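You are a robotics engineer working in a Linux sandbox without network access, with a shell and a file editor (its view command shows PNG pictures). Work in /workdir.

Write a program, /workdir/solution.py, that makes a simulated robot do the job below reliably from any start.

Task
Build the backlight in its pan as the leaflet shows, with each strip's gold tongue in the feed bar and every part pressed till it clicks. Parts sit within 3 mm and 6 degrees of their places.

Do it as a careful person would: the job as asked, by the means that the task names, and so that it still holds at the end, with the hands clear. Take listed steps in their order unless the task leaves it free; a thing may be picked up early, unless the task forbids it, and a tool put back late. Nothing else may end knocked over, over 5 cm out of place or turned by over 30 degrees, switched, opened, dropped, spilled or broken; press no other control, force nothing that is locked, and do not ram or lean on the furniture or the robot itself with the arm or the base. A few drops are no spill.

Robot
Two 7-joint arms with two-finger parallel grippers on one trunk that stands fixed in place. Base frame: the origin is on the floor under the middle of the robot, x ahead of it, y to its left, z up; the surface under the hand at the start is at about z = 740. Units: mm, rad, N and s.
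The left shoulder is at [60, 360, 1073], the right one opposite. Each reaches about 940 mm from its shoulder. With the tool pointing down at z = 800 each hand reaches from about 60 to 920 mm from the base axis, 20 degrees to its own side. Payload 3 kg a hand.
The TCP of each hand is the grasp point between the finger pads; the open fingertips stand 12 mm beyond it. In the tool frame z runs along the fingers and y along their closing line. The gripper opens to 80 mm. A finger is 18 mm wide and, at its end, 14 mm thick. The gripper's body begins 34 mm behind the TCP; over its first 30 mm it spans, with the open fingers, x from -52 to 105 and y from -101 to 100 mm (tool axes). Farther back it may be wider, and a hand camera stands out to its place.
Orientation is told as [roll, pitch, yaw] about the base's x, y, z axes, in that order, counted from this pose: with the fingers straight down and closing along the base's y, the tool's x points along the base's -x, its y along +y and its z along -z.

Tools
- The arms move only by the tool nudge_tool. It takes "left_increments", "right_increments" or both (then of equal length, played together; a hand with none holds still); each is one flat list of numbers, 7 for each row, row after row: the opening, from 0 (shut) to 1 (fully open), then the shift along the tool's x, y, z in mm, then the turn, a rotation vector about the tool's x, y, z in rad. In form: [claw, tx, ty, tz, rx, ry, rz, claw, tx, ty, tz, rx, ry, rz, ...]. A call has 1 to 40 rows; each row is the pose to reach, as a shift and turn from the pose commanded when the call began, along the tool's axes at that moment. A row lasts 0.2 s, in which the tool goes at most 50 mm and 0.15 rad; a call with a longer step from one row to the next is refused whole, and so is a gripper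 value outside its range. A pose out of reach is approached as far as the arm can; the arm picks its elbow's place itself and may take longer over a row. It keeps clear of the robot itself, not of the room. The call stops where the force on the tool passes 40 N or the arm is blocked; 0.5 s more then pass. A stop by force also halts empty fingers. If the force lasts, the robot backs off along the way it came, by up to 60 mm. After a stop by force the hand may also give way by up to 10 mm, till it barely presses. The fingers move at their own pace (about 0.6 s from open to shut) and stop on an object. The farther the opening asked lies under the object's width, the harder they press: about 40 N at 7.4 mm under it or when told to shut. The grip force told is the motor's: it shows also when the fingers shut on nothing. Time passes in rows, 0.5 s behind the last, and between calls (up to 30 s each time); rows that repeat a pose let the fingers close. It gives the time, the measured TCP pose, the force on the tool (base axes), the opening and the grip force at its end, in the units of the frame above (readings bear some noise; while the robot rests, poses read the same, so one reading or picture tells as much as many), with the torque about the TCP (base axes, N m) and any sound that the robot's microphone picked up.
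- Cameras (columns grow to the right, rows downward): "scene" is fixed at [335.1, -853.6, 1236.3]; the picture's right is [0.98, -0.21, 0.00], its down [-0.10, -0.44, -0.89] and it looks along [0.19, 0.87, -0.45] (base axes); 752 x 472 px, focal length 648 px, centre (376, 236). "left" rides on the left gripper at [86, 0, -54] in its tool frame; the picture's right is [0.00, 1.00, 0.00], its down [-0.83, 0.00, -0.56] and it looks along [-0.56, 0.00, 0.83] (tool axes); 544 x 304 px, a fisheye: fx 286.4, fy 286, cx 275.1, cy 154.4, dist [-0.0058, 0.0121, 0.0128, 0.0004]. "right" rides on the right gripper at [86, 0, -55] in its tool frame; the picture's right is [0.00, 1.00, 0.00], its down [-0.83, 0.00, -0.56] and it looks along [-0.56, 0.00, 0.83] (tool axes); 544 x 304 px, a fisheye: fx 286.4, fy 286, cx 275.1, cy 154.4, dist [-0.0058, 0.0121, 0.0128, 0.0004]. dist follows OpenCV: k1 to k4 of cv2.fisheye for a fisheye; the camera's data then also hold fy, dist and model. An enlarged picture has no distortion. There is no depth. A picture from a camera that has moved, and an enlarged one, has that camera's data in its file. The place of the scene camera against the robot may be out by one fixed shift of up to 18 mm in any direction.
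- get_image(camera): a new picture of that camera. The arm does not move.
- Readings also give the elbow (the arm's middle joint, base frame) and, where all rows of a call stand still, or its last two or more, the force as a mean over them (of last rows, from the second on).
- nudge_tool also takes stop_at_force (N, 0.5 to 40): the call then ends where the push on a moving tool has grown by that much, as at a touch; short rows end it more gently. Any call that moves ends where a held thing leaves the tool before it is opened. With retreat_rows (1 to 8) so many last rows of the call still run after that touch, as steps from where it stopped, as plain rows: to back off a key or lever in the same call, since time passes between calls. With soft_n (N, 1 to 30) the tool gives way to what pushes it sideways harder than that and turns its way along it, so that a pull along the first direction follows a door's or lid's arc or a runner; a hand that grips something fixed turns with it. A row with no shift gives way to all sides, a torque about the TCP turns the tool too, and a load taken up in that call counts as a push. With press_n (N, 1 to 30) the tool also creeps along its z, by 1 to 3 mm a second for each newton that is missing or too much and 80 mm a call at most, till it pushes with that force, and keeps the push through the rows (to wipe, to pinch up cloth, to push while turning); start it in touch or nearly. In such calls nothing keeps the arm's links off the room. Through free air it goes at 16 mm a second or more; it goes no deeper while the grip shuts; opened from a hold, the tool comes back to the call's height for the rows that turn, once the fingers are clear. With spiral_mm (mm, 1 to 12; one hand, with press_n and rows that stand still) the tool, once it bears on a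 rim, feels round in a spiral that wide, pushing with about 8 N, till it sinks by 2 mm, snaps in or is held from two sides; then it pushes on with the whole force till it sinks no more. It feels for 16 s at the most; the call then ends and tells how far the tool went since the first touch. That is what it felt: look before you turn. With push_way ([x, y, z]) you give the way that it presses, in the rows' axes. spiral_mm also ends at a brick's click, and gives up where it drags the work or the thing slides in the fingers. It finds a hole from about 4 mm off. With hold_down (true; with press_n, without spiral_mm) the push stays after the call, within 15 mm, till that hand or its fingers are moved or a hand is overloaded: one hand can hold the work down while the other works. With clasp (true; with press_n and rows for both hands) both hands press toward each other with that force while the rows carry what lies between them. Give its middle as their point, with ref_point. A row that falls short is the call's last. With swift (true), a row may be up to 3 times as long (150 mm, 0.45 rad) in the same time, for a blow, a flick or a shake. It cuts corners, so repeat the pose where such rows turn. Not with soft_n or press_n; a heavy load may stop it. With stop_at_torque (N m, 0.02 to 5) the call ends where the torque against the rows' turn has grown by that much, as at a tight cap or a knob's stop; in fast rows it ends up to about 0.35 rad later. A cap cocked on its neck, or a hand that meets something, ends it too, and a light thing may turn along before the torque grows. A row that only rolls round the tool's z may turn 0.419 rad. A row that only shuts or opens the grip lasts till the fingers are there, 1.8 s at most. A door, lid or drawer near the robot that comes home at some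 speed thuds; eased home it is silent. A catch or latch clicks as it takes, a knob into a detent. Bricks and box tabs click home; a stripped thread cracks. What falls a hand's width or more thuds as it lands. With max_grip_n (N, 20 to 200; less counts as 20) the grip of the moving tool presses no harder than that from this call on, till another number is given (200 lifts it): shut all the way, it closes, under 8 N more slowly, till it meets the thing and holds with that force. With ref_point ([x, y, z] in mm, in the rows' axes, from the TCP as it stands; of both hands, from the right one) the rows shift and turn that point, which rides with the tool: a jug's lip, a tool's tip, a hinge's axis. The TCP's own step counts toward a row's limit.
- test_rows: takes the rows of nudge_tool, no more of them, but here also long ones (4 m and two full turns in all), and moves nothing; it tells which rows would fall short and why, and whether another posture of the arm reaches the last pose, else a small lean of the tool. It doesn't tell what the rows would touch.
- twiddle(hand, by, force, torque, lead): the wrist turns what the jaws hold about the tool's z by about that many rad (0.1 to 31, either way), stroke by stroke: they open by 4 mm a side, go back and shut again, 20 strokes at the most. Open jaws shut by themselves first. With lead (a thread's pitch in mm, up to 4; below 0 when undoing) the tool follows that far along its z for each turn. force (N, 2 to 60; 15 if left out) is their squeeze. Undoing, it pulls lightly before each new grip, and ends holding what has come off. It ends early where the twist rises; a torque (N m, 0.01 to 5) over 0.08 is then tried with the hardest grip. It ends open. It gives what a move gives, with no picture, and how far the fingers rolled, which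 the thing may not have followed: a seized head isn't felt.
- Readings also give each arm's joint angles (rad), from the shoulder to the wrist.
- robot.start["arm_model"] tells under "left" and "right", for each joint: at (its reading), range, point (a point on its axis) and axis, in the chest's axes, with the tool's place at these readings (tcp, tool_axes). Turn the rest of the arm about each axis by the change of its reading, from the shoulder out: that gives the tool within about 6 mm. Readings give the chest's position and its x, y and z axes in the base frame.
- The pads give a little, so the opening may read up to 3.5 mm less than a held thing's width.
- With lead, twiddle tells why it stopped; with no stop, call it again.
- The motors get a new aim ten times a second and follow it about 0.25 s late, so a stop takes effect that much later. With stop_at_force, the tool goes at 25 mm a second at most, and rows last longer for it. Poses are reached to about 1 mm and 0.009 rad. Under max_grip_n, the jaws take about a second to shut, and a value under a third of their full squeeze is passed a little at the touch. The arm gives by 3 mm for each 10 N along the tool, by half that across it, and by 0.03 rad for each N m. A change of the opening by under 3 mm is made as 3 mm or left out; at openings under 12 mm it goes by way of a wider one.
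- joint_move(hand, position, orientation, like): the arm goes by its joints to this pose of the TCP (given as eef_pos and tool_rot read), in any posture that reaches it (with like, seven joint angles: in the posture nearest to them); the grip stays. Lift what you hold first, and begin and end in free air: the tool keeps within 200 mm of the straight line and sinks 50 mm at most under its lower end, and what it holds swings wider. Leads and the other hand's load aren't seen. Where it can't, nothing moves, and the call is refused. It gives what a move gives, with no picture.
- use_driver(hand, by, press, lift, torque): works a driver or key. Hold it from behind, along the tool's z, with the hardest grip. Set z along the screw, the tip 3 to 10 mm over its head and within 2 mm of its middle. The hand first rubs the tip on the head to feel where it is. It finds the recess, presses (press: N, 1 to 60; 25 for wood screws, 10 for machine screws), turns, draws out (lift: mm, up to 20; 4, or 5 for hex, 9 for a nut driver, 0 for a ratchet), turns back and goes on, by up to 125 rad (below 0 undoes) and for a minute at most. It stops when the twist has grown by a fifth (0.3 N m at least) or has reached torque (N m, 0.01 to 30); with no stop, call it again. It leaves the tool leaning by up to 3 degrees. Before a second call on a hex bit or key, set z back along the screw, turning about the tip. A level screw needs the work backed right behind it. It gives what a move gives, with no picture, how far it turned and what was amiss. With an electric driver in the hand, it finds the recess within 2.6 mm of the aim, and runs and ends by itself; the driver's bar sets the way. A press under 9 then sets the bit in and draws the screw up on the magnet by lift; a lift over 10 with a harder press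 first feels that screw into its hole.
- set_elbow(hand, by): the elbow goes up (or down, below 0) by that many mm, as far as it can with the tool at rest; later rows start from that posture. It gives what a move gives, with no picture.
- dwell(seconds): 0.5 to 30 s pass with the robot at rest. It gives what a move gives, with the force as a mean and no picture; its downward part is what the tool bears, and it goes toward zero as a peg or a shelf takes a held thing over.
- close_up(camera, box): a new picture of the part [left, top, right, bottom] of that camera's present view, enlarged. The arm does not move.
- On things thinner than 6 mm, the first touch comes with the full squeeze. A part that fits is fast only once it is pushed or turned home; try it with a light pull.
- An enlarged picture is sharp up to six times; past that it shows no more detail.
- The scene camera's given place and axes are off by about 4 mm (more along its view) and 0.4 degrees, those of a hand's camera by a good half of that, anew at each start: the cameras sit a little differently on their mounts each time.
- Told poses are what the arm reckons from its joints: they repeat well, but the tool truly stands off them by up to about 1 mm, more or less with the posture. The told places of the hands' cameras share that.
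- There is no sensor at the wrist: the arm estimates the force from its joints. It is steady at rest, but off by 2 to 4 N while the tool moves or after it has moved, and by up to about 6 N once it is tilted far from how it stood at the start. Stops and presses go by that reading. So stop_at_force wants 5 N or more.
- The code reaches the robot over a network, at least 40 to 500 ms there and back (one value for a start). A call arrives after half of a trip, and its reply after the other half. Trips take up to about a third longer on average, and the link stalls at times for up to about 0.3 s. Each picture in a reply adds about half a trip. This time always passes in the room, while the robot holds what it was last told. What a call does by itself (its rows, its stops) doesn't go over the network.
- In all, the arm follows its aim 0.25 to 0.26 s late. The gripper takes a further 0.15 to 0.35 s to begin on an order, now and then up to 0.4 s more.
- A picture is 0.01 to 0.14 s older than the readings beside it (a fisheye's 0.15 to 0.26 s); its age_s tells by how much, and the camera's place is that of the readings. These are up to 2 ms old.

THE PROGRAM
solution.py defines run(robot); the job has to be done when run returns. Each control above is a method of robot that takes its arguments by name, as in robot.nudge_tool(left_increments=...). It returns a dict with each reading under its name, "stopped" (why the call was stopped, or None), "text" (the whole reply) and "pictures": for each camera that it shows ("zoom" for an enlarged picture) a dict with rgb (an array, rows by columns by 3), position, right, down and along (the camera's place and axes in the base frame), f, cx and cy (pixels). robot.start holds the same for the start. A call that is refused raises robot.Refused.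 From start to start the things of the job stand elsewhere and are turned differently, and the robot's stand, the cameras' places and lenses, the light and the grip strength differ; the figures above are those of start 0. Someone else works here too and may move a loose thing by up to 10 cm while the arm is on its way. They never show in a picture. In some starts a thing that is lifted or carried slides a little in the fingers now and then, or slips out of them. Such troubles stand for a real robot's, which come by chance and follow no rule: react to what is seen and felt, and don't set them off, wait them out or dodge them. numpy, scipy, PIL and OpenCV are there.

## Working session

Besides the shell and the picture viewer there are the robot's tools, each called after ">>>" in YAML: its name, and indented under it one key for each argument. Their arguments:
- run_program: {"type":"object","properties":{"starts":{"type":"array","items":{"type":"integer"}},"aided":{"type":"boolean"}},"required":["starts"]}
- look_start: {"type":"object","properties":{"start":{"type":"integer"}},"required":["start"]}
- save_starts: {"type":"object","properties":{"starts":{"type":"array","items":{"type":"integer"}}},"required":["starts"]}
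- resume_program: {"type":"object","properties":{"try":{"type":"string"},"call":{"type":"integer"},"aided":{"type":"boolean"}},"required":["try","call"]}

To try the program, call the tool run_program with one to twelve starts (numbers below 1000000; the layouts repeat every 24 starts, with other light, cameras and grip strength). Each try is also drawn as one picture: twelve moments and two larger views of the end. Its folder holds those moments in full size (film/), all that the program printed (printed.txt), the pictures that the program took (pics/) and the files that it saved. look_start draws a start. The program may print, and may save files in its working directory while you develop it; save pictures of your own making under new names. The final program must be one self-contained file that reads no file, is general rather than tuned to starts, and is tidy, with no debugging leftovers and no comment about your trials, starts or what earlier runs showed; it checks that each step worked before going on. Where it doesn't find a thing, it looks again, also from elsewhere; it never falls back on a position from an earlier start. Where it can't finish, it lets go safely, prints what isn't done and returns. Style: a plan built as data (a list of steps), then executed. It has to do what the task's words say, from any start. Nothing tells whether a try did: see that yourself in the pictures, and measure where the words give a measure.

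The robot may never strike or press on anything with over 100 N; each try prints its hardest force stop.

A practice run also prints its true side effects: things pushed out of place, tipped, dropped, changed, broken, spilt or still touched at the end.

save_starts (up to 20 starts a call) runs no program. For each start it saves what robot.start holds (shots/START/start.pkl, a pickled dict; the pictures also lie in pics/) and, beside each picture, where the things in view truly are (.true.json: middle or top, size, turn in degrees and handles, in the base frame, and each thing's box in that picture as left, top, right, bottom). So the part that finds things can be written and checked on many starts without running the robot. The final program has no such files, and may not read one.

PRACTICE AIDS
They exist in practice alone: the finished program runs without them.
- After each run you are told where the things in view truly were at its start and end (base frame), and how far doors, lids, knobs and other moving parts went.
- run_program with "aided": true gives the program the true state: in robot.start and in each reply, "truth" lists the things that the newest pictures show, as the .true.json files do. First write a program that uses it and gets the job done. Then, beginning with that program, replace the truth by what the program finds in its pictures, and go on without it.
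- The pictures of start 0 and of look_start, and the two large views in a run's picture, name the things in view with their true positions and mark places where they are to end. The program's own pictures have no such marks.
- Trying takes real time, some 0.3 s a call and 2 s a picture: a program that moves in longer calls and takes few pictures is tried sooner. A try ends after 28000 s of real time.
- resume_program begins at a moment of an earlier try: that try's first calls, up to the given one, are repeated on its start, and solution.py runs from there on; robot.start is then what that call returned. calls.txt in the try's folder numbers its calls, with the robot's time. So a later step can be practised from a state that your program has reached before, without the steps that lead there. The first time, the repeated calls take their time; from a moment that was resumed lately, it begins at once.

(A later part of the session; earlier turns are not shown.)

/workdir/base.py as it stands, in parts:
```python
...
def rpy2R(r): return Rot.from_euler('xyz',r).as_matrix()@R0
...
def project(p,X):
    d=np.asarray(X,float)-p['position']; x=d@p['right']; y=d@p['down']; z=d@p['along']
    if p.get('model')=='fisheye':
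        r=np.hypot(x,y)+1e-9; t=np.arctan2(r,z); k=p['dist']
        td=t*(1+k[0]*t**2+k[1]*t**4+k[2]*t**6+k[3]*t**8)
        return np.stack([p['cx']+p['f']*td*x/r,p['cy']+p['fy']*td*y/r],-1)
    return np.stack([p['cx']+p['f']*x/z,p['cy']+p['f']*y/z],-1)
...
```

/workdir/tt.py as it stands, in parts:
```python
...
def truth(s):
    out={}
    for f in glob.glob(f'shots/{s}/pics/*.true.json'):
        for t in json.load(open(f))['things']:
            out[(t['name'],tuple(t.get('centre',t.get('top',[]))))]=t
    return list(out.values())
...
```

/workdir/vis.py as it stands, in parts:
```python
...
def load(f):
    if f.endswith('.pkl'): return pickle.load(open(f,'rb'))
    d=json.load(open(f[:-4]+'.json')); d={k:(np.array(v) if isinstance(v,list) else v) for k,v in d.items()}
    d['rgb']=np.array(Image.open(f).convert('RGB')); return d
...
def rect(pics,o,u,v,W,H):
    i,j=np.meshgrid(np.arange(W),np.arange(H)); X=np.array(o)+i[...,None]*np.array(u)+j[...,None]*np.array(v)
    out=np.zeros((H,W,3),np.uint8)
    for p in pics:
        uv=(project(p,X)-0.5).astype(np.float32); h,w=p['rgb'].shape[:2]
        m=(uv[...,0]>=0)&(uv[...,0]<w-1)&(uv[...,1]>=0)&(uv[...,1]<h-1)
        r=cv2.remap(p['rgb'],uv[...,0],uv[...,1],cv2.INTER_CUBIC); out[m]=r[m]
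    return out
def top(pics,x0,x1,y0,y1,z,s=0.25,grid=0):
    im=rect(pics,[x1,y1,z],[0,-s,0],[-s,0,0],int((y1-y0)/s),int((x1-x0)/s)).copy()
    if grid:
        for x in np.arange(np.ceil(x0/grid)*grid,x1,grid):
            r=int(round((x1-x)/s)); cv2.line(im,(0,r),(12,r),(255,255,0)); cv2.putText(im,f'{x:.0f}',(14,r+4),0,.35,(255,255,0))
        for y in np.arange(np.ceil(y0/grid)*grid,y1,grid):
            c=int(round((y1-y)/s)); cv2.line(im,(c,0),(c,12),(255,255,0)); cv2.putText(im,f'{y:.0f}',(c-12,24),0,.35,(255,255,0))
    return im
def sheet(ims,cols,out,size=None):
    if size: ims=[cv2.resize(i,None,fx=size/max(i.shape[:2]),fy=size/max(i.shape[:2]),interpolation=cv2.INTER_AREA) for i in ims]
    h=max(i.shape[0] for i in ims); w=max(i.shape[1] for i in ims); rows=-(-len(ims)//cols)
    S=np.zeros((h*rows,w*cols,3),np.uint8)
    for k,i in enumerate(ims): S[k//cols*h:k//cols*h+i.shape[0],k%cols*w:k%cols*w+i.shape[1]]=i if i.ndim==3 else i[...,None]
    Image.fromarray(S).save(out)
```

>>> run_program:
  starts: [0,2,9,10,13,15,20,23]
  aided: true

```text
start 0: the program ran to its end; ended at 60 s after 30 calls; force stops 0; side effects: none; picture: runs/007_start0/film.png
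truly, at the start (base frame, mm): green feed bar middle [469.0, 40.0, 769.0], turned 0.0 degrees; short light strip middle [639.0, 104.0, 768.0], turned 0.0 degrees; short light strip middle [639.0, 150.0, 768.0], turned -180.0 degrees; short light strip middle [639.0, 196.0, 768.0], turned 0.0 degrees; short light strip middle [639.0, -284.0, 768.0], turned -180.0 degrees; white support pin middle [450.0, -289.0, 760.0], turned -145.0 degrees; white support pin middle [503.0, 43.0, 763.0], turned 81.0 degrees; white support pin middle [443.0, -80.0, 763.0], turned 1.0 degrees; white support pin middle [512.0, -132.0, 763.0], turned 133.0 degrees; white support pin middle [472.0, -364.0, 763.0], turned -75.0 degrees; black end rail middle [637.0, -332.0, 758.0], turned -90.0 degrees; black end rail middle [637.0, -378.0, 758.0], turned -90.0 degrees; blue screen spray middle [472.0, -440.0, 795.0], turned -90.0 degrees; red screen brush middle [468.0, 322.0, 785.0], turned -90.0 degrees; green polish jar middle [472.0, 262.0, 769.0], turned -90.0 degrees; yellow swab tube middle [468.0, -498.0, 780.0], turned -90.0 degrees
truly, at the end (base frame, mm): green feed bar middle [469.0, 40.0, 769.0], turned 0.0 degrees; short light strip middle [639.0, 104.0, 768.0], turned 0.0 degrees; short light strip middle [639.0, 150.0, 768.0], turned -180.0 degrees; short light strip middle [639.0, 196.0, 768.0], turned 0.0 degrees; short light strip middle [639.0, -284.0, 768.0], turned -180.0 degrees; white support pin middle [450.0, -289.0, 760.0], turned -145.0 degrees; white support pin middle [503.0, 43.0, 763.0], turned 81.0 degrees; white support pin middle [443.0, -80.0, 763.0], turned 1.0 degrees; white support pin middle [512.0, -132.0, 763.0], turned 133.0 degrees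; white support pin middle [472.0, -364.0, 763.0], turned -75.0 degrees; black end rail middle [637.0, -332.0, 758.0], turned -90.0 degrees; black end rail middle [637.0, -378.0, 758.0], turned -90.0 degrees; green polish jar middle [472.0, 262.0, 769.0], turned -90.0 degrees; red screen brush middle [468.0, 322.0, 785.0], turned -90.0 degrees; backlight pan middle [635.0, -90.0, 765.0], turned -90.0 degrees; blue screen spray middle [472.0, -440.0, 795.0], turned -90.0 degrees

start 2: the program ran to its end; ended at 54 s after 30 calls; force stops 0; side effects: none; picture: runs/007_start2/film.png
truly, at the start (base frame, mm): green feed bar middle [319.0, 40.0, 769.0], turned 0.0 degrees; short light strip middle [489.0, 104.0, 768.0], turned 0.0 degrees; short light strip middle [489.0, 150.0, 768.0], turned -180.0 degrees; short light strip middle [489.0, 196.0, 768.0], turned 0.0 degrees; short light strip middle [489.0, -284.0, 768.0], turned -180.0 degrees; white support pin middle [288.0, -9.0, 763.0], turned -94.0 degrees; white support pin middle [359.0, -244.0, 763.0], turned -108.0 degrees; white support pin middle [375.0, -360.0, 763.0], turned 87.0 degrees; white support pin middle [350.0, -144.0, 763.0], turned 156.0 degrees; white support pin middle [266.0, -224.0, 746.0], turned 88.0 degrees; black end rail middle [487.0, -332.0, 758.0], turned -90.0 degrees; black end rail middle [565.0, -369.0, 758.0], turned 94.0 degrees; backlight leaflet middle [732.0, -90.0, 885.0], turned -90.0 degrees; backlight pan middle [485.0, -90.0, 765.0], turned -90.0 degrees; screen care caddy middle [502.0, 335.0, 755.0], turned -90.0 degrees; green job board middle [557.0, -90.0, 752.0], turned -90.0 degrees
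truly, at the end (base frame, mm): green feed bar middle [319.0, 40.0, 769.0], turned 0.0 degrees; short light strip middle [489.0, 104.0, 768.0], turned 0.0 degrees; short light strip middle [489.0, 150.0, 768.0], turned -180.0 degrees; short light strip middle [489.0, 196.0, 768.0], turned 0.0 degrees; short light strip middle [489.0, -284.0, 768.0], turned -180.0 degrees; white support pin middle [288.0, -9.0, 763.0], turned -94.0 degrees; white support pin middle [359.0, -244.0, 763.0], turned -108.0 degrees; white support pin middle [375.0, -360.0, 763.0], turned 87.0 degrees; white support pin middle [350.0, -144.0, 763.0], turned 156.0 degrees; white support pin middle [266.0, -224.0, 746.0], turned 88.0 degrees; black end rail middle [487.0, -332.0, 758.0], turned -90.0 degrees; black end rail middle [565.0, -369.0, 758.0], turned 94.0 degrees; backlight pan middle [485.0, -90.0, 765.0], turned -90.0 degrees; green polish jar middle [322.0, 262.0, 769.0], turned -90.0 degrees; blue screen spray middle [322.0, -440.0, 795.0], turned -90.0 degrees; green job board middle [557.0, -90.0, 752.0], turned -90.0 degrees

start 9: the program ran to its end; ended at 55 s after 30 calls; force stops 0; side effects: none; picture: runs/007_start9/film.png
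truly, at the start (base frame, mm): green feed bar middle [519.0, 190.0, 769.0], turned 0.0 degrees; short light strip middle [689.0, 254.0, 768.0], turned 0.0 degrees; short light strip middle [689.0, 300.0, 768.0], turned -180.0 degrees; short light strip middle [689.0, 346.0, 768.0], turned 0.0 degrees; short light strip middle [689.0, -134.0, 768.0], turned -180.0 degrees; white support pin middle [554.0, -37.0, 763.0], turned 97.0 degrees; white support pin middle [546.0, -83.0, 763.0], turned -39.0 degrees; white support pin middle [488.0, 25.0, 763.0], turned -128.0 degrees; white support pin middle [536.0, -188.0, 763.0], turned 77.0 degrees; white support pin middle [565.0, -221.0, 763.0], turned -11.0 degrees; black end rail middle [685.0, -172.0, 758.0], turned 84.0 degrees; black end rail middle [696.0, -228.0, 758.0], turned -94.0 degrees; blue screen spray middle [522.0, -290.0, 795.0], turned -90.0 degrees; yellow swab tube middle [518.0, -348.0, 780.0], turned -90.0 degrees; green polish jar middle [522.0, 412.0, 769.0], turned -90.0 degrees; red screen brush middle [518.0, 472.0, 785.0], turned -90.0 degrees
truly, at the end (base frame, mm): green feed bar middle [519.0, 190.0, 769.0], turned 0.0 degrees; short light strip middle [689.0, 254.0, 768.0], turned 0.0 degrees; short light strip middle [689.0, 300.0, 768.0], turned -180.0 degrees; short light strip middle [689.0, 346.0, 768.0], turned 0.0 degrees; short light strip middle [689.0, -134.0, 768.0], turned -180.0 degrees; white support pin middle [554.0, -37.0, 763.0], turned 97.0 degrees; white support pin middle [546.0, -83.0, 763.0], turned -39.0 degrees; white support pin middle [488.0, 25.0, 763.0], turned -128.0 degrees; white support pin middle [536.0, -188.0, 763.0], turned 77.0 degrees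; white support pin middle [565.0, -221.0, 763.0], turned -11.0 degrees; black end rail middle [685.0, -172.0, 758.0], turned 84.0 degrees; black end rail middle [696.0, -228.0, 758.0], turned -94.0 degrees; green polish jar middle [522.0, 412.0, 769.0], turned -90.0 degrees; backlight pan middle [685.0, 60.0, 765.0], turned -90.0 degrees; red screen brush middle [518.0, 472.0, 785.0], turned -90.0 degrees; green job board middle [757.0, 60.0, 752.0], turned -90.0 degrees

start 10: the program ran to its end; ended at 47 s after 30 calls; force stops 0; side effects: none; picture: runs/007_start10/film.png
truly, at the start (base frame, mm): green feed bar middle [369.0, 40.0, 769.0], turned 0.0 degrees; short light strip middle [539.0, 104.0, 768.0], turned 0.0 degrees; short light strip middle [539.0, 150.0, 768.0], turned 180.0 degrees; short light strip middle [539.0, 196.0, 768.0], turned 0.0 degrees; short light strip middle [539.0, -284.0, 768.0], turned 180.0 degrees; white support pin middle [404.0, -93.0, 763.0], turned -139.0 degrees; white support pin middle [397.0, -192.0, 763.0], turned -164.0 degrees; white support pin middle [343.0, -230.0, 763.0], turned 123.0 degrees; white support pin middle [340.0, -94.0, 763.0], turned 116.0 degrees; white support pin middle [390.0, -119.0, 758.0], turned 113.0 degrees; black end rail middle [537.0, -332.0, 758.0], turned -90.0 degrees; black end rail middle [537.0, -378.0, 758.0], turned -90.0 degrees; screen care caddy middle [552.0, 335.0, 755.0], turned -90.0 degrees; caddy leaflet middle [797.0, 440.0, 873.0], turned -90.0 degrees; backlight leaflet middle [782.0, -90.0, 885.0], turned -90.0 degrees; green polish jar middle [372.0, 262.0, 769.0], turned -90.0 degrees
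truly, at the end (base frame, mm): green feed bar middle [369.0, 40.0, 769.0], turned 0.0 degrees; short light strip middle [539.0, 104.0, 768.0], turned 0.0 degrees; short light strip middle [539.0, 150.0, 768.0], turned 180.0 degrees; short light strip middle [539.0, 196.0, 768.0], turned 0.0 degrees; short light strip middle [539.0, -284.0, 768.0], turned 180.0 degrees; white support pin middle [404.0, -93.0, 763.0], turned -139.0 degrees; white support pin middle [397.0, -192.0, 763.0], turned -164.0 degrees; white support pin middle [343.0, -230.0, 763.0], turned 123.0 degrees; white support pin middle [340.0, -94.0, 763.0], turned 116.0 degrees; white support pin middle [390.0, -119.0, 758.0], turned 113.0 degrees; black end rail middle [537.0, -332.0, 758.0], turned -90.0 degrees; black end rail middle [537.0, -378.0, 758.0], turned -90.0 degrees; backlight pan middle [535.0, -90.0, 765.0], turned -90.0 degrees; green polish jar middle [372.0, 262.0, 769.0], turned -90.0 degrees; blue screen spray middle [372.0, -440.0, 795.0], turned -90.0 degrees; yellow swab tube middle [368.0, -498.0, 780.0], turned -90.0 degrees

start 13: the program ran to its end; ended at 52 s after 30 calls; force stops 0; side effects: none; picture: runs/007_start13/film.png
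truly, at the start (base frame, mm): green feed bar middle [519.0, 40.0, 769.0], turned 0.0 degrees; short light strip middle [689.0, 104.0, 768.0], turned 0.0 degrees; short light strip middle [689.0, 150.0, 768.0], turned 180.0 degrees; short light strip middle [689.0, 196.0, 768.0], turned 0.0 degrees; short light strip middle [689.0, -284.0, 768.0], turned 180.0 degrees; white support pin middle [543.0, -339.0, 763.0], turned 23.0 degrees; white support pin middle [543.0, -149.0, 763.0], turned 107.0 degrees; white support pin middle [554.0, -375.0, 763.0], turned -3.0 degrees; white support pin middle [514.0, -92.0, 763.0], turned 95.0 degrees; white support pin middle [469.0, -316.0, 746.0], turned -147.0 degrees; black end rail middle [687.0, -332.0, 758.0], turned -90.0 degrees; black end rail middle [687.0, -378.0, 758.0], turned -90.0 degrees; blue screen spray middle [522.0, -440.0, 795.0], turned -90.0 degrees; green polish jar middle [522.0, 262.0, 769.0], turned -90.0 degrees; yellow swab tube middle [518.0, -498.0, 780.0], turned -90.0 degrees; red screen brush middle [518.0, 322.0, 785.0], turned -90.0 degrees
truly, at the end (base frame, mm): green feed bar middle [519.0, 40.0, 769.0], turned 0.0 degrees; short light strip middle [689.0, 104.0, 768.0], turned 0.0 degrees; short light strip middle [689.0, 150.0, 768.0], turned 180.0 degrees; short light strip middle [689.0, 196.0, 768.0], turned 0.0 degrees; short light strip middle [689.0, -284.0, 768.0], turned 180.0 degrees; white support pin middle [543.0, -339.0, 763.0], turned 23.0 degrees; white support pin middle [543.0, -149.0, 763.0], turned 107.0 degrees; white support pin middle [554.0, -375.0, 763.0], turned -3.0 degrees; white support pin middle [514.0, -92.0, 763.0], turned 95.0 degrees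; white support pin middle [469.0, -316.0, 746.0], turned -147.0 degrees; black end rail middle [687.0, -332.0, 758.0], turned -90.0 degrees; black end rail middle [687.0, -378.0, 758.0], turned -90.0 degrees; green polish jar middle [522.0, 262.0, 769.0], turned -90.0 degrees; red screen brush middle [518.0, 322.0, 785.0], turned -90.0 degrees; backlight pan middle [685.0, -90.0, 765.0], turned -90.0 degrees; yellow swab tube middle [518.0, -498.0, 780.0], turned -90.0 degrees

start 15: the program ran to its end; ended at 54 s after 30 calls; force stops 0; side effects: none; picture: runs/007_start15/film.png
truly, at the start (base frame, mm): green feed bar middle [419.0, 40.0, 769.0], turned 0.0 degrees; short light strip middle [589.0, 104.0, 768.0], turned 0.0 degrees; short light strip middle [589.0, 150.0, 768.0], turned -180.0 degrees; short light strip middle [589.0, 196.0, 768.0], turned 0.0 degrees; short light strip middle [589.0, -284.0, 768.0], turned -180.0 degrees; white support pin middle [384.0, -214.0, 763.0], turned -179.0 degrees; white support pin middle [411.0, -205.0, 763.0], turned -87.0 degrees; white support pin middle [456.0, -384.0, 763.0], turned 126.0 degrees; white support pin middle [434.0, -83.0, 763.0], turned 38.0 degrees; white support pin middle [461.0, -234.0, 763.0], turned 136.0 degrees; black end rail middle [587.0, -332.0, 758.0], turned -90.0 degrees; black end rail middle [587.0, -378.0, 758.0], turned -90.0 degrees; screen care caddy middle [602.0, 335.0, 755.0], turned -90.0 degrees; backlight pan middle [585.0, -90.0, 765.0], turned -90.0 degrees; green polish jar middle [422.0, 262.0, 769.0], turned -90.0 degrees; red screen brush middle [418.0, 322.0, 785.0], turned -90.0 degrees
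truly, at the end (base frame, mm): green feed bar middle [419.0, 40.0, 769.0], turned 0.0 degrees; short light strip middle [589.0, 104.0, 768.0], turned 0.0 degrees; short light strip middle [589.0, 150.0, 768.0], turned -180.0 degrees; short light strip middle [589.0, 196.0, 768.0], turned 0.0 degrees; short light strip middle [589.0, -284.0, 768.0], turned -180.0 degrees; white support pin middle [384.0, -214.0, 763.0], turned -179.0 degrees; white support pin middle [411.0, -205.0, 763.0], turned -87.0 degrees; white support pin middle [456.0, -384.0, 763.0], turned 126.0 degrees; white support pin middle [434.0, -83.0, 763.0], turned 38.0 degrees; white support pin middle [461.0, -234.0, 763.0], turned 136.0 degrees; black end rail middle [587.0, -332.0, 758.0], turned -90.0 degrees; black end rail middle [587.0, -378.0, 758.0], turned -90.0 degrees; backlight pan middle [585.0, -90.0, 765.0], turned -90.0 degrees; green polish jar middle [422.0, 262.0, 769.0], turned -90.0 degrees; blue screen spray middle [422.0, -440.0, 795.0], turned -90.0 degrees; yellow swab tube middle [418.0, -498.0, 780.0], turned -90.0 degrees

start 20: the program ran to its end; ended at 58 s after 30 calls; force stops 0; side effects: none; picture: runs/007_start20/film.png
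truly, at the start (base frame, mm): green feed bar middle [419.0, 90.0, 769.0], turned 0.0 degrees; short light strip middle [589.0, 154.0, 768.0], turned 0.0 degrees; short light strip middle [589.0, 200.0, 768.0], turned -180.0 degrees; short light strip middle [589.0, 246.0, 768.0], turned 0.0 degrees; short light strip middle [589.0, -234.0, 768.0], turned -180.0 degrees; white support pin middle [425.0, 214.0, 763.0], turned -114.0 degrees; white support pin middle [467.0, -282.0, 763.0], turned -90.0 degrees; white support pin middle [390.0, -233.0, 763.0], turned -101.0 degrees; white support pin middle [396.0, -283.0, 763.0], turned 175.0 degrees; white support pin middle [387.0, -337.0, 763.0], turned -165.0 degrees; black end rail middle [587.0, -282.0, 758.0], turned -90.0 degrees; black end rail middle [587.0, -328.0, 758.0], turned -90.0 degrees; blue screen spray middle [422.0, -390.0, 795.0], turned -90.0 degrees; yellow swab tube middle [418.0, -448.0, 780.0], turned -90.0 degrees; purple screen cloth middle [563.0, -450.0, 759.0], its own corners [[495.0, -359.0, 759.0], [568.0, -441.0, 741.0], [616.0, -495.0, 741.0], [592.0, -347.0, 740.0]], 24% lying open; backlight leaflet middle [832.0, -40.0, 885.0], turned -90.0 degrees
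truly, at the end (base frame, mm): green feed bar middle [419.0, 90.0, 769.0], turned 0.0 degrees; short light strip middle [589.0, 154.0, 768.0], turned 0.0 degrees; short light strip middle [589.0, 200.0, 768.0], turned -180.0 degrees; short light strip middle [589.0, 246.0, 768.0], turned 0.0 degrees; short light strip middle [589.0, -234.0, 768.0], turned -180.0 degrees; white support pin middle [425.0, 214.0, 763.0], turned -114.0 degrees; white support pin middle [467.0, -282.0, 763.0], turned -90.0 degrees; white support pin middle [390.0, -233.0, 763.0], turned -101.0 degrees; white support pin middle [396.0, -283.0, 763.0], turned 175.0 degrees; white support pin middle [387.0, -337.0, 763.0], turned -165.0 degrees; black end rail middle [587.0, -282.0, 758.0], turned -90.0 degrees; black end rail middle [587.0, -328.0, 758.0], turned -90.0 degrees; backlight pan middle [585.0, -40.0, 765.0], turned -90.0 degrees; green polish jar middle [422.0, 312.0, 769.0], turned -90.0 degrees; yellow swab tube middle [418.0, -448.0, 780.0], turned -90.0 degrees; green job board middle [657.0, -40.0, 752.0], turned -90.0 degrees

start 23: the program ran to its end; ended at 56 s after 30 calls; force stops 0; side effects: none; picture: runs/007_start23/film.png
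truly, at the start (base frame, mm): green feed bar middle [419.0, -10.0, 769.0], turned 0.0 degrees; short light strip middle [589.0, 54.0, 768.0], turned 0.0 degrees; short light strip middle [589.0, 100.0, 768.0], turned -180.0 degrees; short light strip middle [589.0, 146.0, 768.0], turned 0.0 degrees; short light strip middle [589.0, -334.0, 768.0], turned -180.0 degrees; white support pin middle [384.0, -315.0, 763.0], turned -165.0 degrees; white support pin middle [387.0, -410.0, 763.0], turned -78.0 degrees; white support pin middle [451.0, -89.0, 763.0], turned 31.0 degrees; white support pin middle [430.0, -417.0, 763.0], turned 164.0 degrees; white support pin middle [412.0, -293.0, 763.0], turned 7.0 degrees; black end rail middle [587.0, -382.0, 758.0], turned -90.0 degrees; black end rail middle [587.0, -428.0, 758.0], turned -90.0 degrees; blue screen spray middle [422.0, -490.0, 795.0], turned -90.0 degrees; yellow swab tube middle [418.0, -548.0, 780.0], turned -90.0 degrees; green polish jar middle [422.0, 212.0, 769.0], turned -90.0 degrees; screen care caddy middle [602.0, 285.0, 755.0], turned -90.0 degrees
truly, at the end (base frame, mm): green feed bar middle [419.0, -10.0, 769.0], turned 0.0 degrees; short light strip middle [589.0, 54.0, 768.0], turned 0.0 degrees; short light strip middle [589.0, 100.0, 768.0], turned -180.0 degrees; short light strip middle [589.0, 146.0, 768.0], turned 0.0 degrees; short light strip middle [589.0, -334.0, 768.0], turned -180.0 degrees; white support pin middle [384.0, -315.0, 763.0], turned -165.0 degrees; white support pin middle [387.0, -410.0, 763.0], turned -78.0 degrees; white support pin middle [451.0, -89.0, 763.0], turned 31.0 degrees; white support pin middle [430.0, -417.0, 763.0], turned 164.0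 degrees; white support pin middle [412.0, -293.0, 763.0], turned 7.0 degrees; black end rail middle [587.0, -382.0, 758.0], turned -90.0 degrees; black end rail middle [587.0, -428.0, 758.0], turned -90.0 degrees; green polish jar middle [422.0, 212.0, 769.0], turned -90.0 degrees; backlight pan middle [585.0, -140.0, 765.0], turned -90.0 degrees; blue screen spray middle [422.0, -490.0, 795.0], turned -90.0 degrees; red screen brush middle [418.0, 272.0, 785.0], turned -90.0 degrees
```

```bash
cd /workdir; python3 - <<'E'
from vis import *
d='runs/007_start0/'
sheet([load(d+n+'.pkl')['rgb'][::-1,::-1] for n in 'wide_right cal_right0 cal_right1 cal_right2 sur_right0 sur_right1'.split()],3,'pics/b.png',500)
print([load(d+n+'.pkl')['f'] for n in 'wide_right cal_right0 sur_right0'.split()])
E
```

```text
[240.8, 372.1, 320.0]
```

View /workdir/pics/b.png

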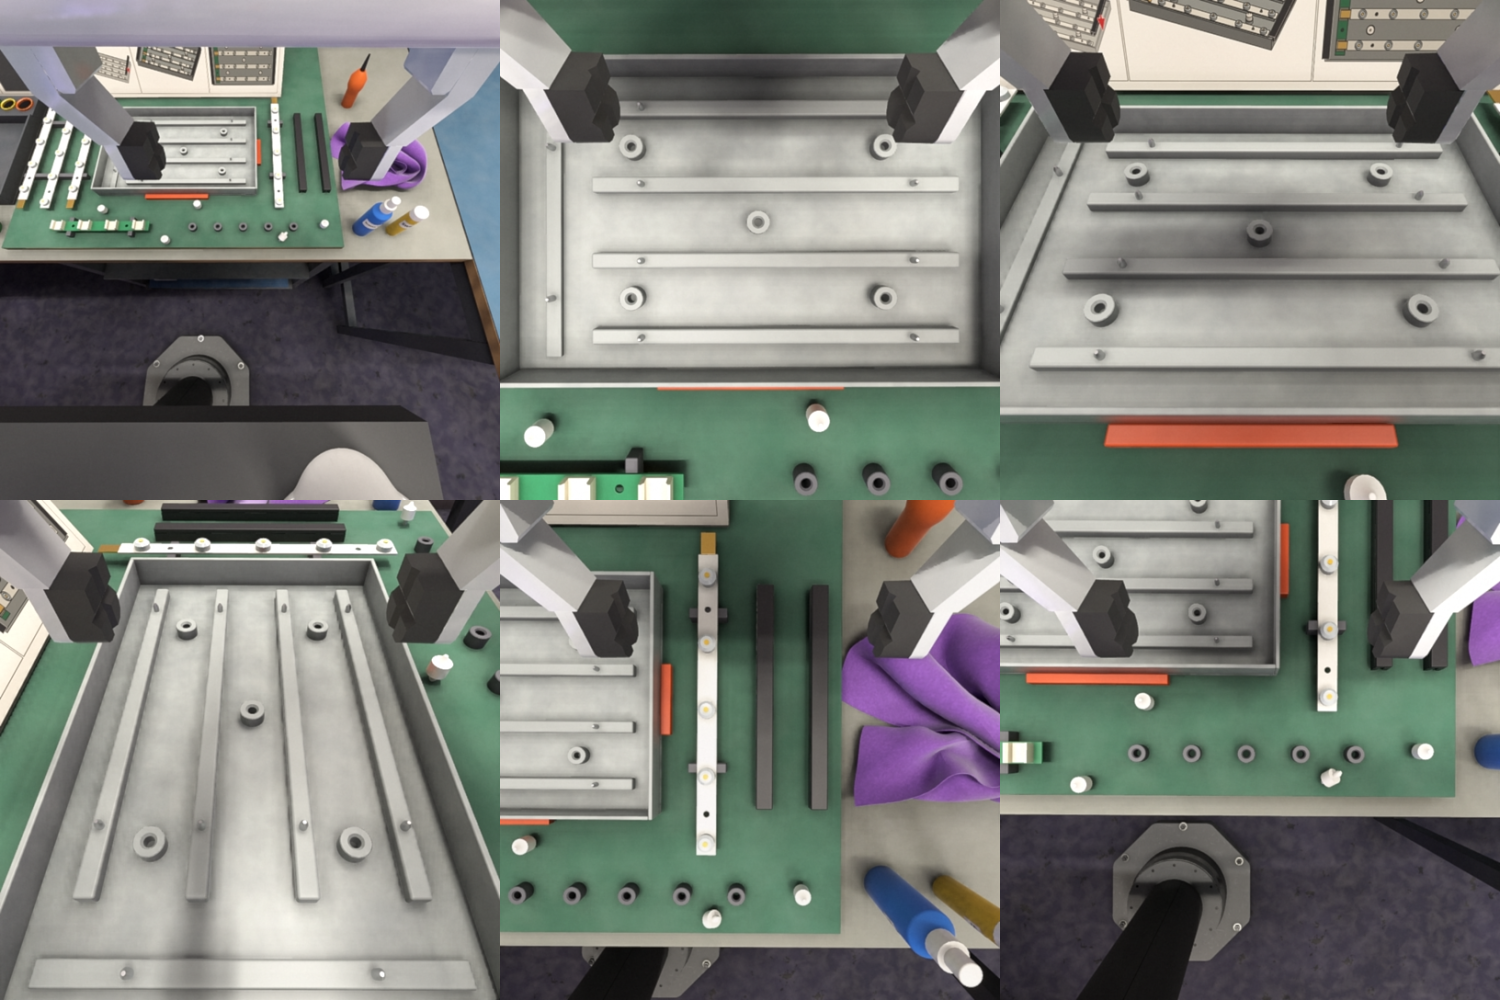

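```bash
cd /workdir; cat > cal0.py <<'E'
from vis import *
from base import rpy2R
from scipy.ndimage import map_coordinates, gaussian_filter1d
from scipy.optimize import least_squares
from scipy.spatial.transform import Rotation as Rot
np.set_printoptions(precision=2,suppress=True,linewidth=200)
def samp(p,X):
    if 'lg' not in p: p['lg']=np.log(p['rgb'].astype(np.float32).mean(2)+15)
    uv=project(p,X)-.5
    return map_coordinates(p['lg'],[uv[...,1],uv[...,0]],order=1,mode='nearest')
def socket(p,c,search=9):
    s=.3; n=int((search+9)/s); g=np.arange(-n,n+1)*s
    X=np.array(c)+np.stack([*np.meshgrid(g,g,indexing='ij'),np.zeros((len(g),)*2)],-1)
    im=samp(p,X); t=np.arange(-28,29)*s; r=np.hypot(*np.meshgrid(t,t))
    T=np.interp(r,[0,2.4,2.8,3.7,4.1,6.8,7.2,9],[0,0,.4,.4,1,1,.6,.6]).astype(np.float32)
    m=cv2.matchTemplate(im,T,cv2.TM_CCOEFF_NORMED); i,j=np.unravel_index(m.argmax(),m.shape); c=X[i+28,j+28].copy()
    a=np.arange(48)*np.pi/24; N=np.c_[np.cos(a),np.sin(a),0*a]
    for w in (1.2,.7,.6):
        A=[];b=[];W=[]
        for k,(r0,sg) in enumerate(((3.9,1),(7,-1))):
            d=np.arange(-w-.4,w+.401,.05)
            v=sg*gaussian_filter1d(samp(p,c+N[:,None]*(r0+d)[None,:,None]),4,axis=1,order=1)[:,8:-8]; d=d[8:-8]
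            i=v.argmax(1); ok=(i>0)&(i<len(d)-1)
            A.append(np.c_[N[:,:2],np.full(48,k==0),np.full(48,k==1)]); b.append(d[i]); W.append(ok*np.clip(v.max(1)/.05/.15,0,1))
        A=np.vstack(A);b=np.hstack(b);W=np.hstack(W);w_=W.copy()
        for _ in range(6):
            x=np.linalg.lstsq(A*w_[:,None],b*w_,rcond=None)[0]; w_=W/np.sqrt(1+((A@x-b)/.15)**2)
        c[:2]+=x[:2]
    return c,x[2:],m.max(),np.median(abs(A@x-b))
def corrected(p,x):
    R=np.c_[p['right'],p['down'],p['along']]; q=dict(p); q['position']=p['position']+R@x[:3]
    q['right'],q['down'],q['along']=(R@Rot.from_rotvec(x[3:6]/1000).as_matrix()).T; return q
S=np.array([[48,75,10],[-48,75,10],[0,-5,10],[48,-85,10],[-48,-85,10.]])
def calib(pics,P,S=S,fix=False):
    U=[];info=[]
    for p in pics:
        r=[socket(p,P+s) for s in S]; U.append(project(p,np.array([a[0] for a in r]))); info+=[[*a[1],a[2],a[3]] for a in r]
    def res(x):
        W=P+x[6:9]+Rot.from_rotvec([0,0,x[9]/1000]).apply(S)
        return np.hstack([(project(corrected(p,x),W)-u).ravel() for p,u in zip(pics,U)]+[x[:3]*.3/2,x[3:6]*.3/3]+([x[6:9]*10] if fix else []))
    r=least_squares(res,np.zeros(10)); return r.x,np.sqrt(np.mean(r.fun**2)),np.array(info),U
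if __name__=='__main__':
  for d in sorted(glob.glob('runs/007_*')):
    P=pickle.load(open(d+'/truth.pkl','rb'))[0]
    for h in('right','left'):
        pics=[load(f'{d}/cal_{h}{i}.pkl') for i in range(4)]
        x,e,info,U=calib(pics,P)
        pv=[]
        for p,u in zip(pics,U):
            r=least_squares(lambda x:(project(corrected(p,x),P+S)-u).ravel(),np.zeros(6)); pv.append(np.sqrt(np.mean(r.fun**2)))
        print(d[9:],h[0],x,round(e,2),np.array(pv),info.mean(0)[:2],info[:,2].min().round(2))
E
python3 cal0.py
```

```text
start0 r [ 1.87 -0.2   3.28 -0.41 -4.78  3.52  0.48  0.16  1.33 -7.91] 0.35 [0.07 0.18 0.15 0.35] [0.05 0.31] 0.68
start0 l [ -3.38   3.59  -3.99   4.12   9.28 -18.35   1.46   0.8    3.75  13.13] 1.99 [2.25 0.07 0.12 0.11] [-0.02  0.14] 0.23
start10 r [-1.6   1.05 -2.56  2.7   0.91 -1.89 -0.85  1.19  1.32 -1.08] 0.24 [0.05 0.07 0.06 0.15] [-0.03  0.14] 0.36
start10 l [ 1.53  1.69 -4.36  5.48  0.08  8.75 -0.57  0.28  2.94 -6.24] 0.36 [0.02 0.11 0.1  0.11] [-0.    0.13] 0.42
start13 r [-1.17  0.42  0.37  1.4  -2.87  0.55  0.32  0.77  1.91  1.34] 0.24 [0.05 0.11 0.05 0.07] [0.13 0.27] 0.71
start13 l [  5.06   2.12   0.09  -2.94 -17.31 -32.57   2.62   2.45   2.2   28.4 ] 4.24 [0.06 1.84 0.17 7.  ] [-0.21  0.32] 0.17
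start15 r [ 2.59  0.77 -3.05 -0.13  2.62 -1.6  -0.38 -0.77  1.64 -1.34] 0.22 [0.04 0.12 0.23 0.17] [-0.13  0.22] 0.41
start15 l [  5.25  -1.26  -4.06  -0.01 -24.9   26.91   0.03  -0.45   3.18 -30.48] 2.01 [1.6  0.11 0.17 0.09] [-0.01  0.2 ] 0.32
start2 r [ 1.06  2.77 -2.96  5.91 -0.7   0.66 -1.12  1.48  1.05  0.99] 0.21 [0.04 0.08 0.11 0.14] [-0.09  0.09] 0.47
start2 l [ 1.24 -1.29  2.49  3.03  0.11 -0.63 -0.87  0.3   1.75 -0.74] 0.3 [0.06 0.06 0.1  0.28] [0.05 0.32] 0.64
start20 r [-0.01  1.3   2.18  2.21  1.13 -2.97 -1.95  0.93  0.72  7.76] 0.34 [0.15 0.12 0.23 0.32] [-0.05  0.3 ] 0.48
start20 l [ 2.81 -0.9   5.68  0.52 -0.95 -0.14 -0.54  0.76  2.4   0.38] 0.3 [0.12 0.05 0.2  0.16] [0.14 0.39] 0.71
start23 r [-0.97  0.29  4.72  2.57 -0.6  -3.76  2.35 -0.24  1.16  3.75] 0.3 [0.03 0.04 0.09 0.22] [0.15 0.34] 0.44
start23 l [ -2.83   3.06  -6.78  10.53  10.99 -21.4    2.09   0.52   5.97  18.75] 2.97 [4.   0.07 0.08 0.12] [0.02 0.18] 0.23
start9 r [ -3.49  -2.11   2.17  -3.77  15.16 -28.35   0.35  -0.04  -0.5   22.29] 2.02 [2.84 0.1  0.08 0.24] [0.15 0.38] 0.19
start9 l [-1.26 -1.9   2.97  3.85  7.71  0.23  0.35 -0.09 -0.85 10.26] 1.49 [2.65 0.17 0.26 0.33] [-0.08  0.34] 0.29
```

```bash
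cd /workdir; python3 - <<'E'
from vis import *
ims=[]
for d,n in (('0','left0'),('13','left3'),('23','left0'),('9','right0')):
    d='runs/007_start'+d; P=pickle.load(open(d+'/truth.pkl','rb'))[0]
    ims.append(top([load(f'{d}/cal_{n}.pkl')],P[0]-65,P[0]+65,P[1]-105,P[1]+95,763.5,.3))
sheet(ims,2,'pics/b.png')
E
```

```text
(no output)
```

View /workdir/pics/b.png

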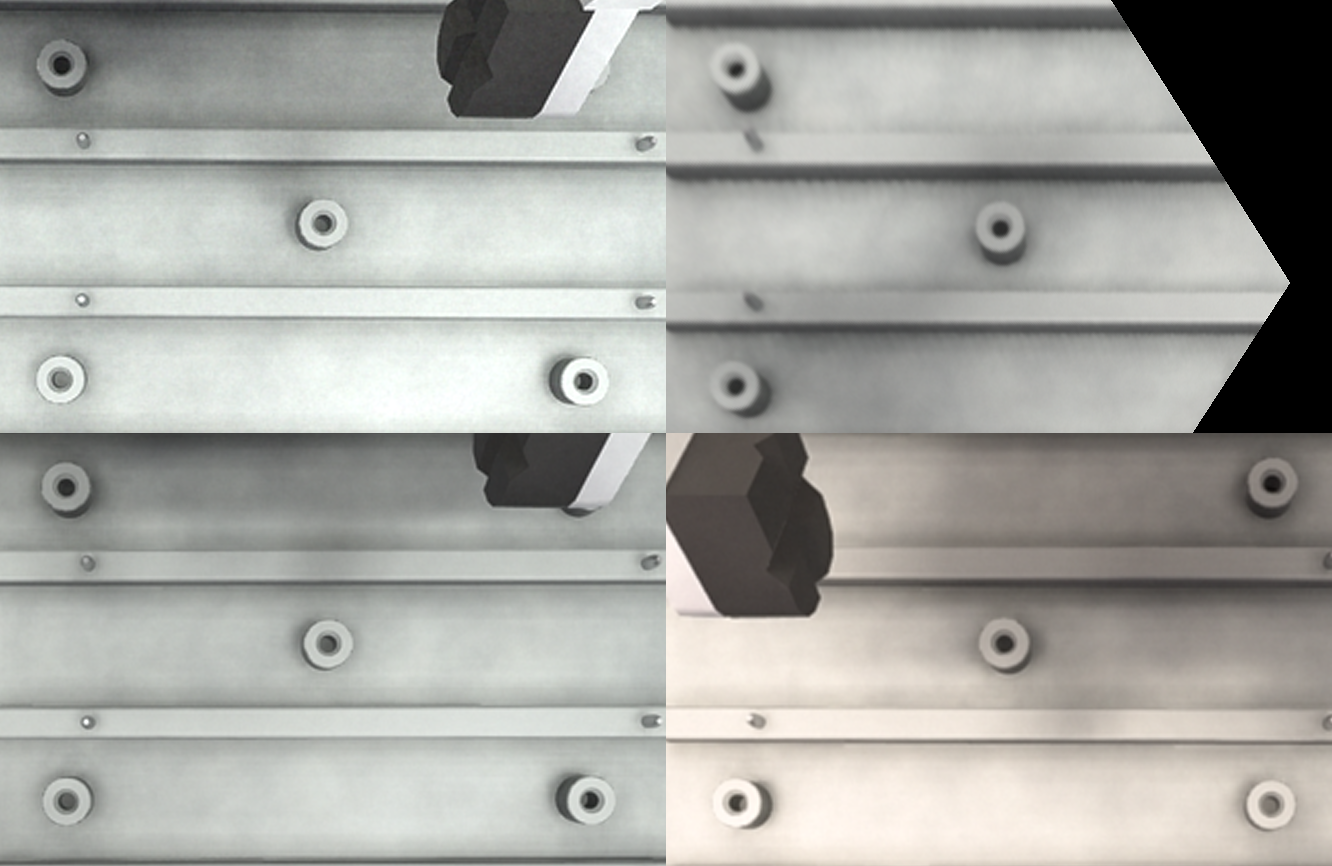

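```bash
cd /workdir; python3 - <<'E'
from cal0 import *
ims=[]
for d,h in (('0','right'),('10','right'),('10','left'),('13','right'),('15','right'),('2','right'),('2','left'),('20','right'),('20','left'),('23','right')):
    d='runs/007_start'+d; P=pickle.load(open(d+'/truth.pkl','rb'))[0]
    pics=[load(f'{d}/cal_{h}{i}.pkl') for i in range(4)]
    x=calib(pics,P)[0]; p=corrected(pics[0],x); r=p['read']; R=rpy2R(r[h+'_tool_rot']); t=np.array(r[h+'_eef_pos'])
    row=[]
    for y0 in(-62,32):
        im=rect([p],t+R@[8.8,y0,-12],R@[0,.1,0],R@[0,0,.1],300,300).copy()
        im=(255*(im/255.)**.6).astype(np.uint8)
        for y in (-54,-40,40,54): cv2.line(im,((y-y0)*10,0),((y-y0)*10,300),(255,255,0))
        for z in (12,-6): cv2.line(im,(0,(z+12)*10),(300,(z+12)*10),(255,255,0))
        row.append(im)
    ims.append(np.hstack(row))
sheet(ims,2,'pics/b.png',520)
E
```

```text
(no output)
```

View /workdir/pics/b.png

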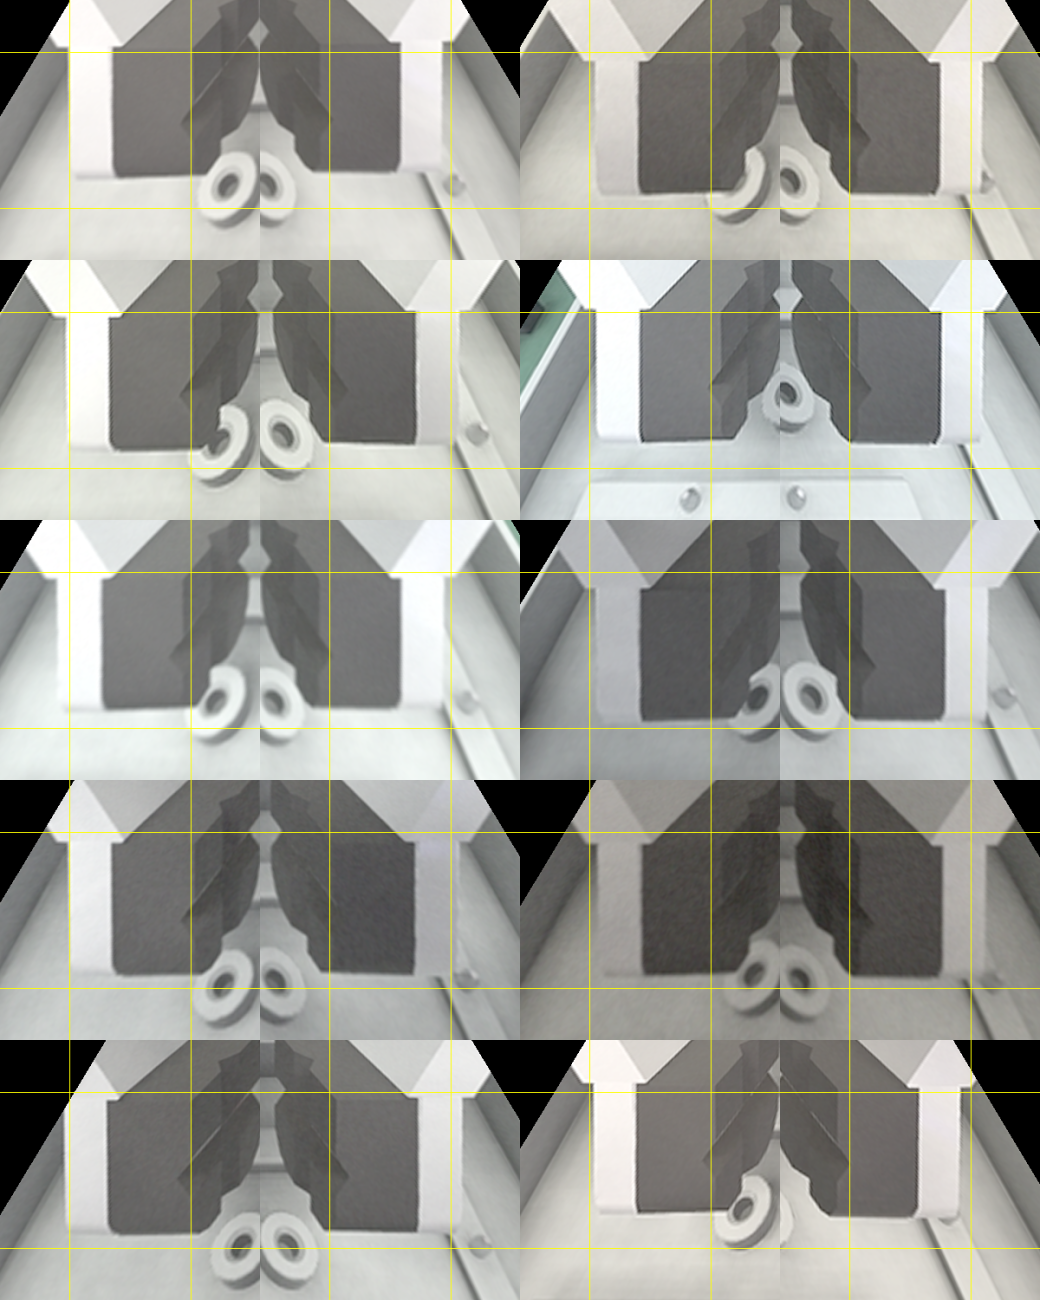

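```bash
cd /workdir; cat > sweep.py <<'E'
from cal0 import *
S[:,2]=11.5
V=[]
for d in sorted(glob.glob('runs/007_*')):
    P=pickle.load(open(d+'/truth.pkl','rb'))[0]
    for h in('right','left'):
        for i in range(4):
            p=load(f'{d}/cal_{h}{i}.pkl'); u=project(p,np.array([socket(p,P+s)[0] for s in S]))
            r=least_squares(lambda x:np.r_[(project(corrected(p,x),P+S)-u).ravel(),x*.02],np.zeros(6))
            if np.sqrt(np.mean(r.fun**2))<.15:
                q=corrected(p,r.x); q['position']=q['position']-P; V.append(q)
print(len(V))
def vis(p,X):
    uv=project(p,X); return (uv>2).all(-1)&(uv<541).all(-1)&~((uv[...,1]>380)&(abs(uv[...,0]-275)>125))
def line(name,c,along,n,L,zs,w=5,sel=lambda p:True):
    t=np.linspace(-L,L,30); d=np.arange(-w,w,.05); out=[]
    for z in zs:
        X=np.array([*c,z])+t[:,None,None]*np.array([*along,0])+d[None,:,None]*np.array([*n,0])
        g=[abs(np.gradient(samp(p,X).mean(0))) for p in V if vis(p,X).all() and sel(p)]
        out.append(np.mean([np.sqrt(a/a.max()) for a in g],0))
    out=np.array(out); from scipy.ndimage import maximum_filter
    pk=np.argwhere((out==maximum_filter(out,(15,25))))
    pk=sorted(pk,key=lambda ij:-out[tuple(ij)])[:5]
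    print(name,len(g),[(round(float(np.dot(c,n)+d[j]),2),round(float(zs[i]),1),round(float(out[i,j]),2)) for i,j in pk])
zs=np.arange(0,30,.2)
for x in (-72,-24,24,72): line('rib',(x,-20),(0,1),(1,0),30,zs,8)
line('barrib',(0,125),(1,0),(0,1),25,zs,8)
line('wall+y',(20,151),(1,0),(0,1),20,zs,6); line('wall-y',(20,-151),(1,0),(0,1),20,zs,6)
line('wall-x',(-96,80),(0,1),(1,0),15,zs,6);line('wall+x',(96,0),(0,1),(1,0),15,zs,6)
line('guide',(-104,0),(0,1),(1,0),15,zs,10)
ims=[]
for c,z in (((-24,68),11.5),((-24,68),15),((-24,68),17),((-24,68),19),((-24,-102),11.5),((-24,-102),15),((-24,-102),17),((-24,-102),19),((-48,125),7),((-48,125),11),((-48,125),13),((-48,125),15),((0,-5),11.5)):
    I=[top([p],c[0]-8,c[0]+8,c[1]-8,c[1]+8,z,.06).astype(float) for p in V if vis(p,np.array([*c,z]))]
    m=np.mean([i/i.mean() for i in I],0); m=(255*(m-m.min())/np.ptp(m)).astype(np.uint8); m[133,::3]=m[::3,133]=(255,0,0); ims.append(m)
sheet(ims,4,'pics/b.png')
E
python3 sweep.py
```

```text
46
rib 38 [(-67.45, 10.2, 0.85), (-76.65, 10.6, 0.84), (-77.8, 7.8, 0.58), (-65.9, 5.0, 0.58), (-67.55, 0.4, 0.53)]
rib 46 [(-19.4, 11.2, 0.83), (-28.5, 9.8, 0.83), (-29.1, 5.0, 0.69), (-17.7, 25.6, 0.6), (-17.9, 8.8, 0.6)]
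rib 45 [(19.4, 10.2, 1.0), (20.55, 2.4, 0.87), (19.1, 4.4, 0.75), (18.55, 16.0, 0.65), (17.85, 22.4, 0.65)]
rib 29 [(67.2, 10.6, 0.96), (67.8, 3.2, 0.85), (71.7, 0.0, 0.8), (76.8, 10.8, 0.77), (64.0, 13.4, 0.69)]
barrib 29 [(121.2, 6.8, 0.85), (120.85, 4.4, 0.74), (117.85, 28.6, 0.62), (123.95, 1.6, 0.6), (122.05, 21.2, 0.6)]
wall+y 17 [(145.0, 12.2, 0.88), (152.95, 25.0, 0.86), (150.8, 2.8, 0.85), (147.2, 8.4, 0.84), (155.3, 21.6, 0.81)]
wall-y 14 [(-155.35, 23.8, 0.97), (-152.85, 25.0, 0.96), (-154.95, 22.2, 0.95), (-154.1, 24.4, 0.94), (-151.05, 2.8, 0.91)]
wall-x 25 [(-97.9, 25.4, 0.96), (-94.4, 2.2, 0.8), (-95.25, 25.0, 0.77), (-97.1, 21.6, 0.61), (-96.15, 28.8, 0.59)]
wall+x 38 [(95.25, 3.8, 0.93), (98.4, 24.8, 0.91), (101.3, 20.2, 0.88), (100.4, 21.6, 0.86), (90.1, 12.4, 0.85)]
guide 44 [(-97.95, 25.2, 0.88), (-95.25, 25.0, 0.82), (-106.85, 7.4, 0.73), (-94.55, 1.6, 0.69), (-100.8, 21.0, 0.63)]
```

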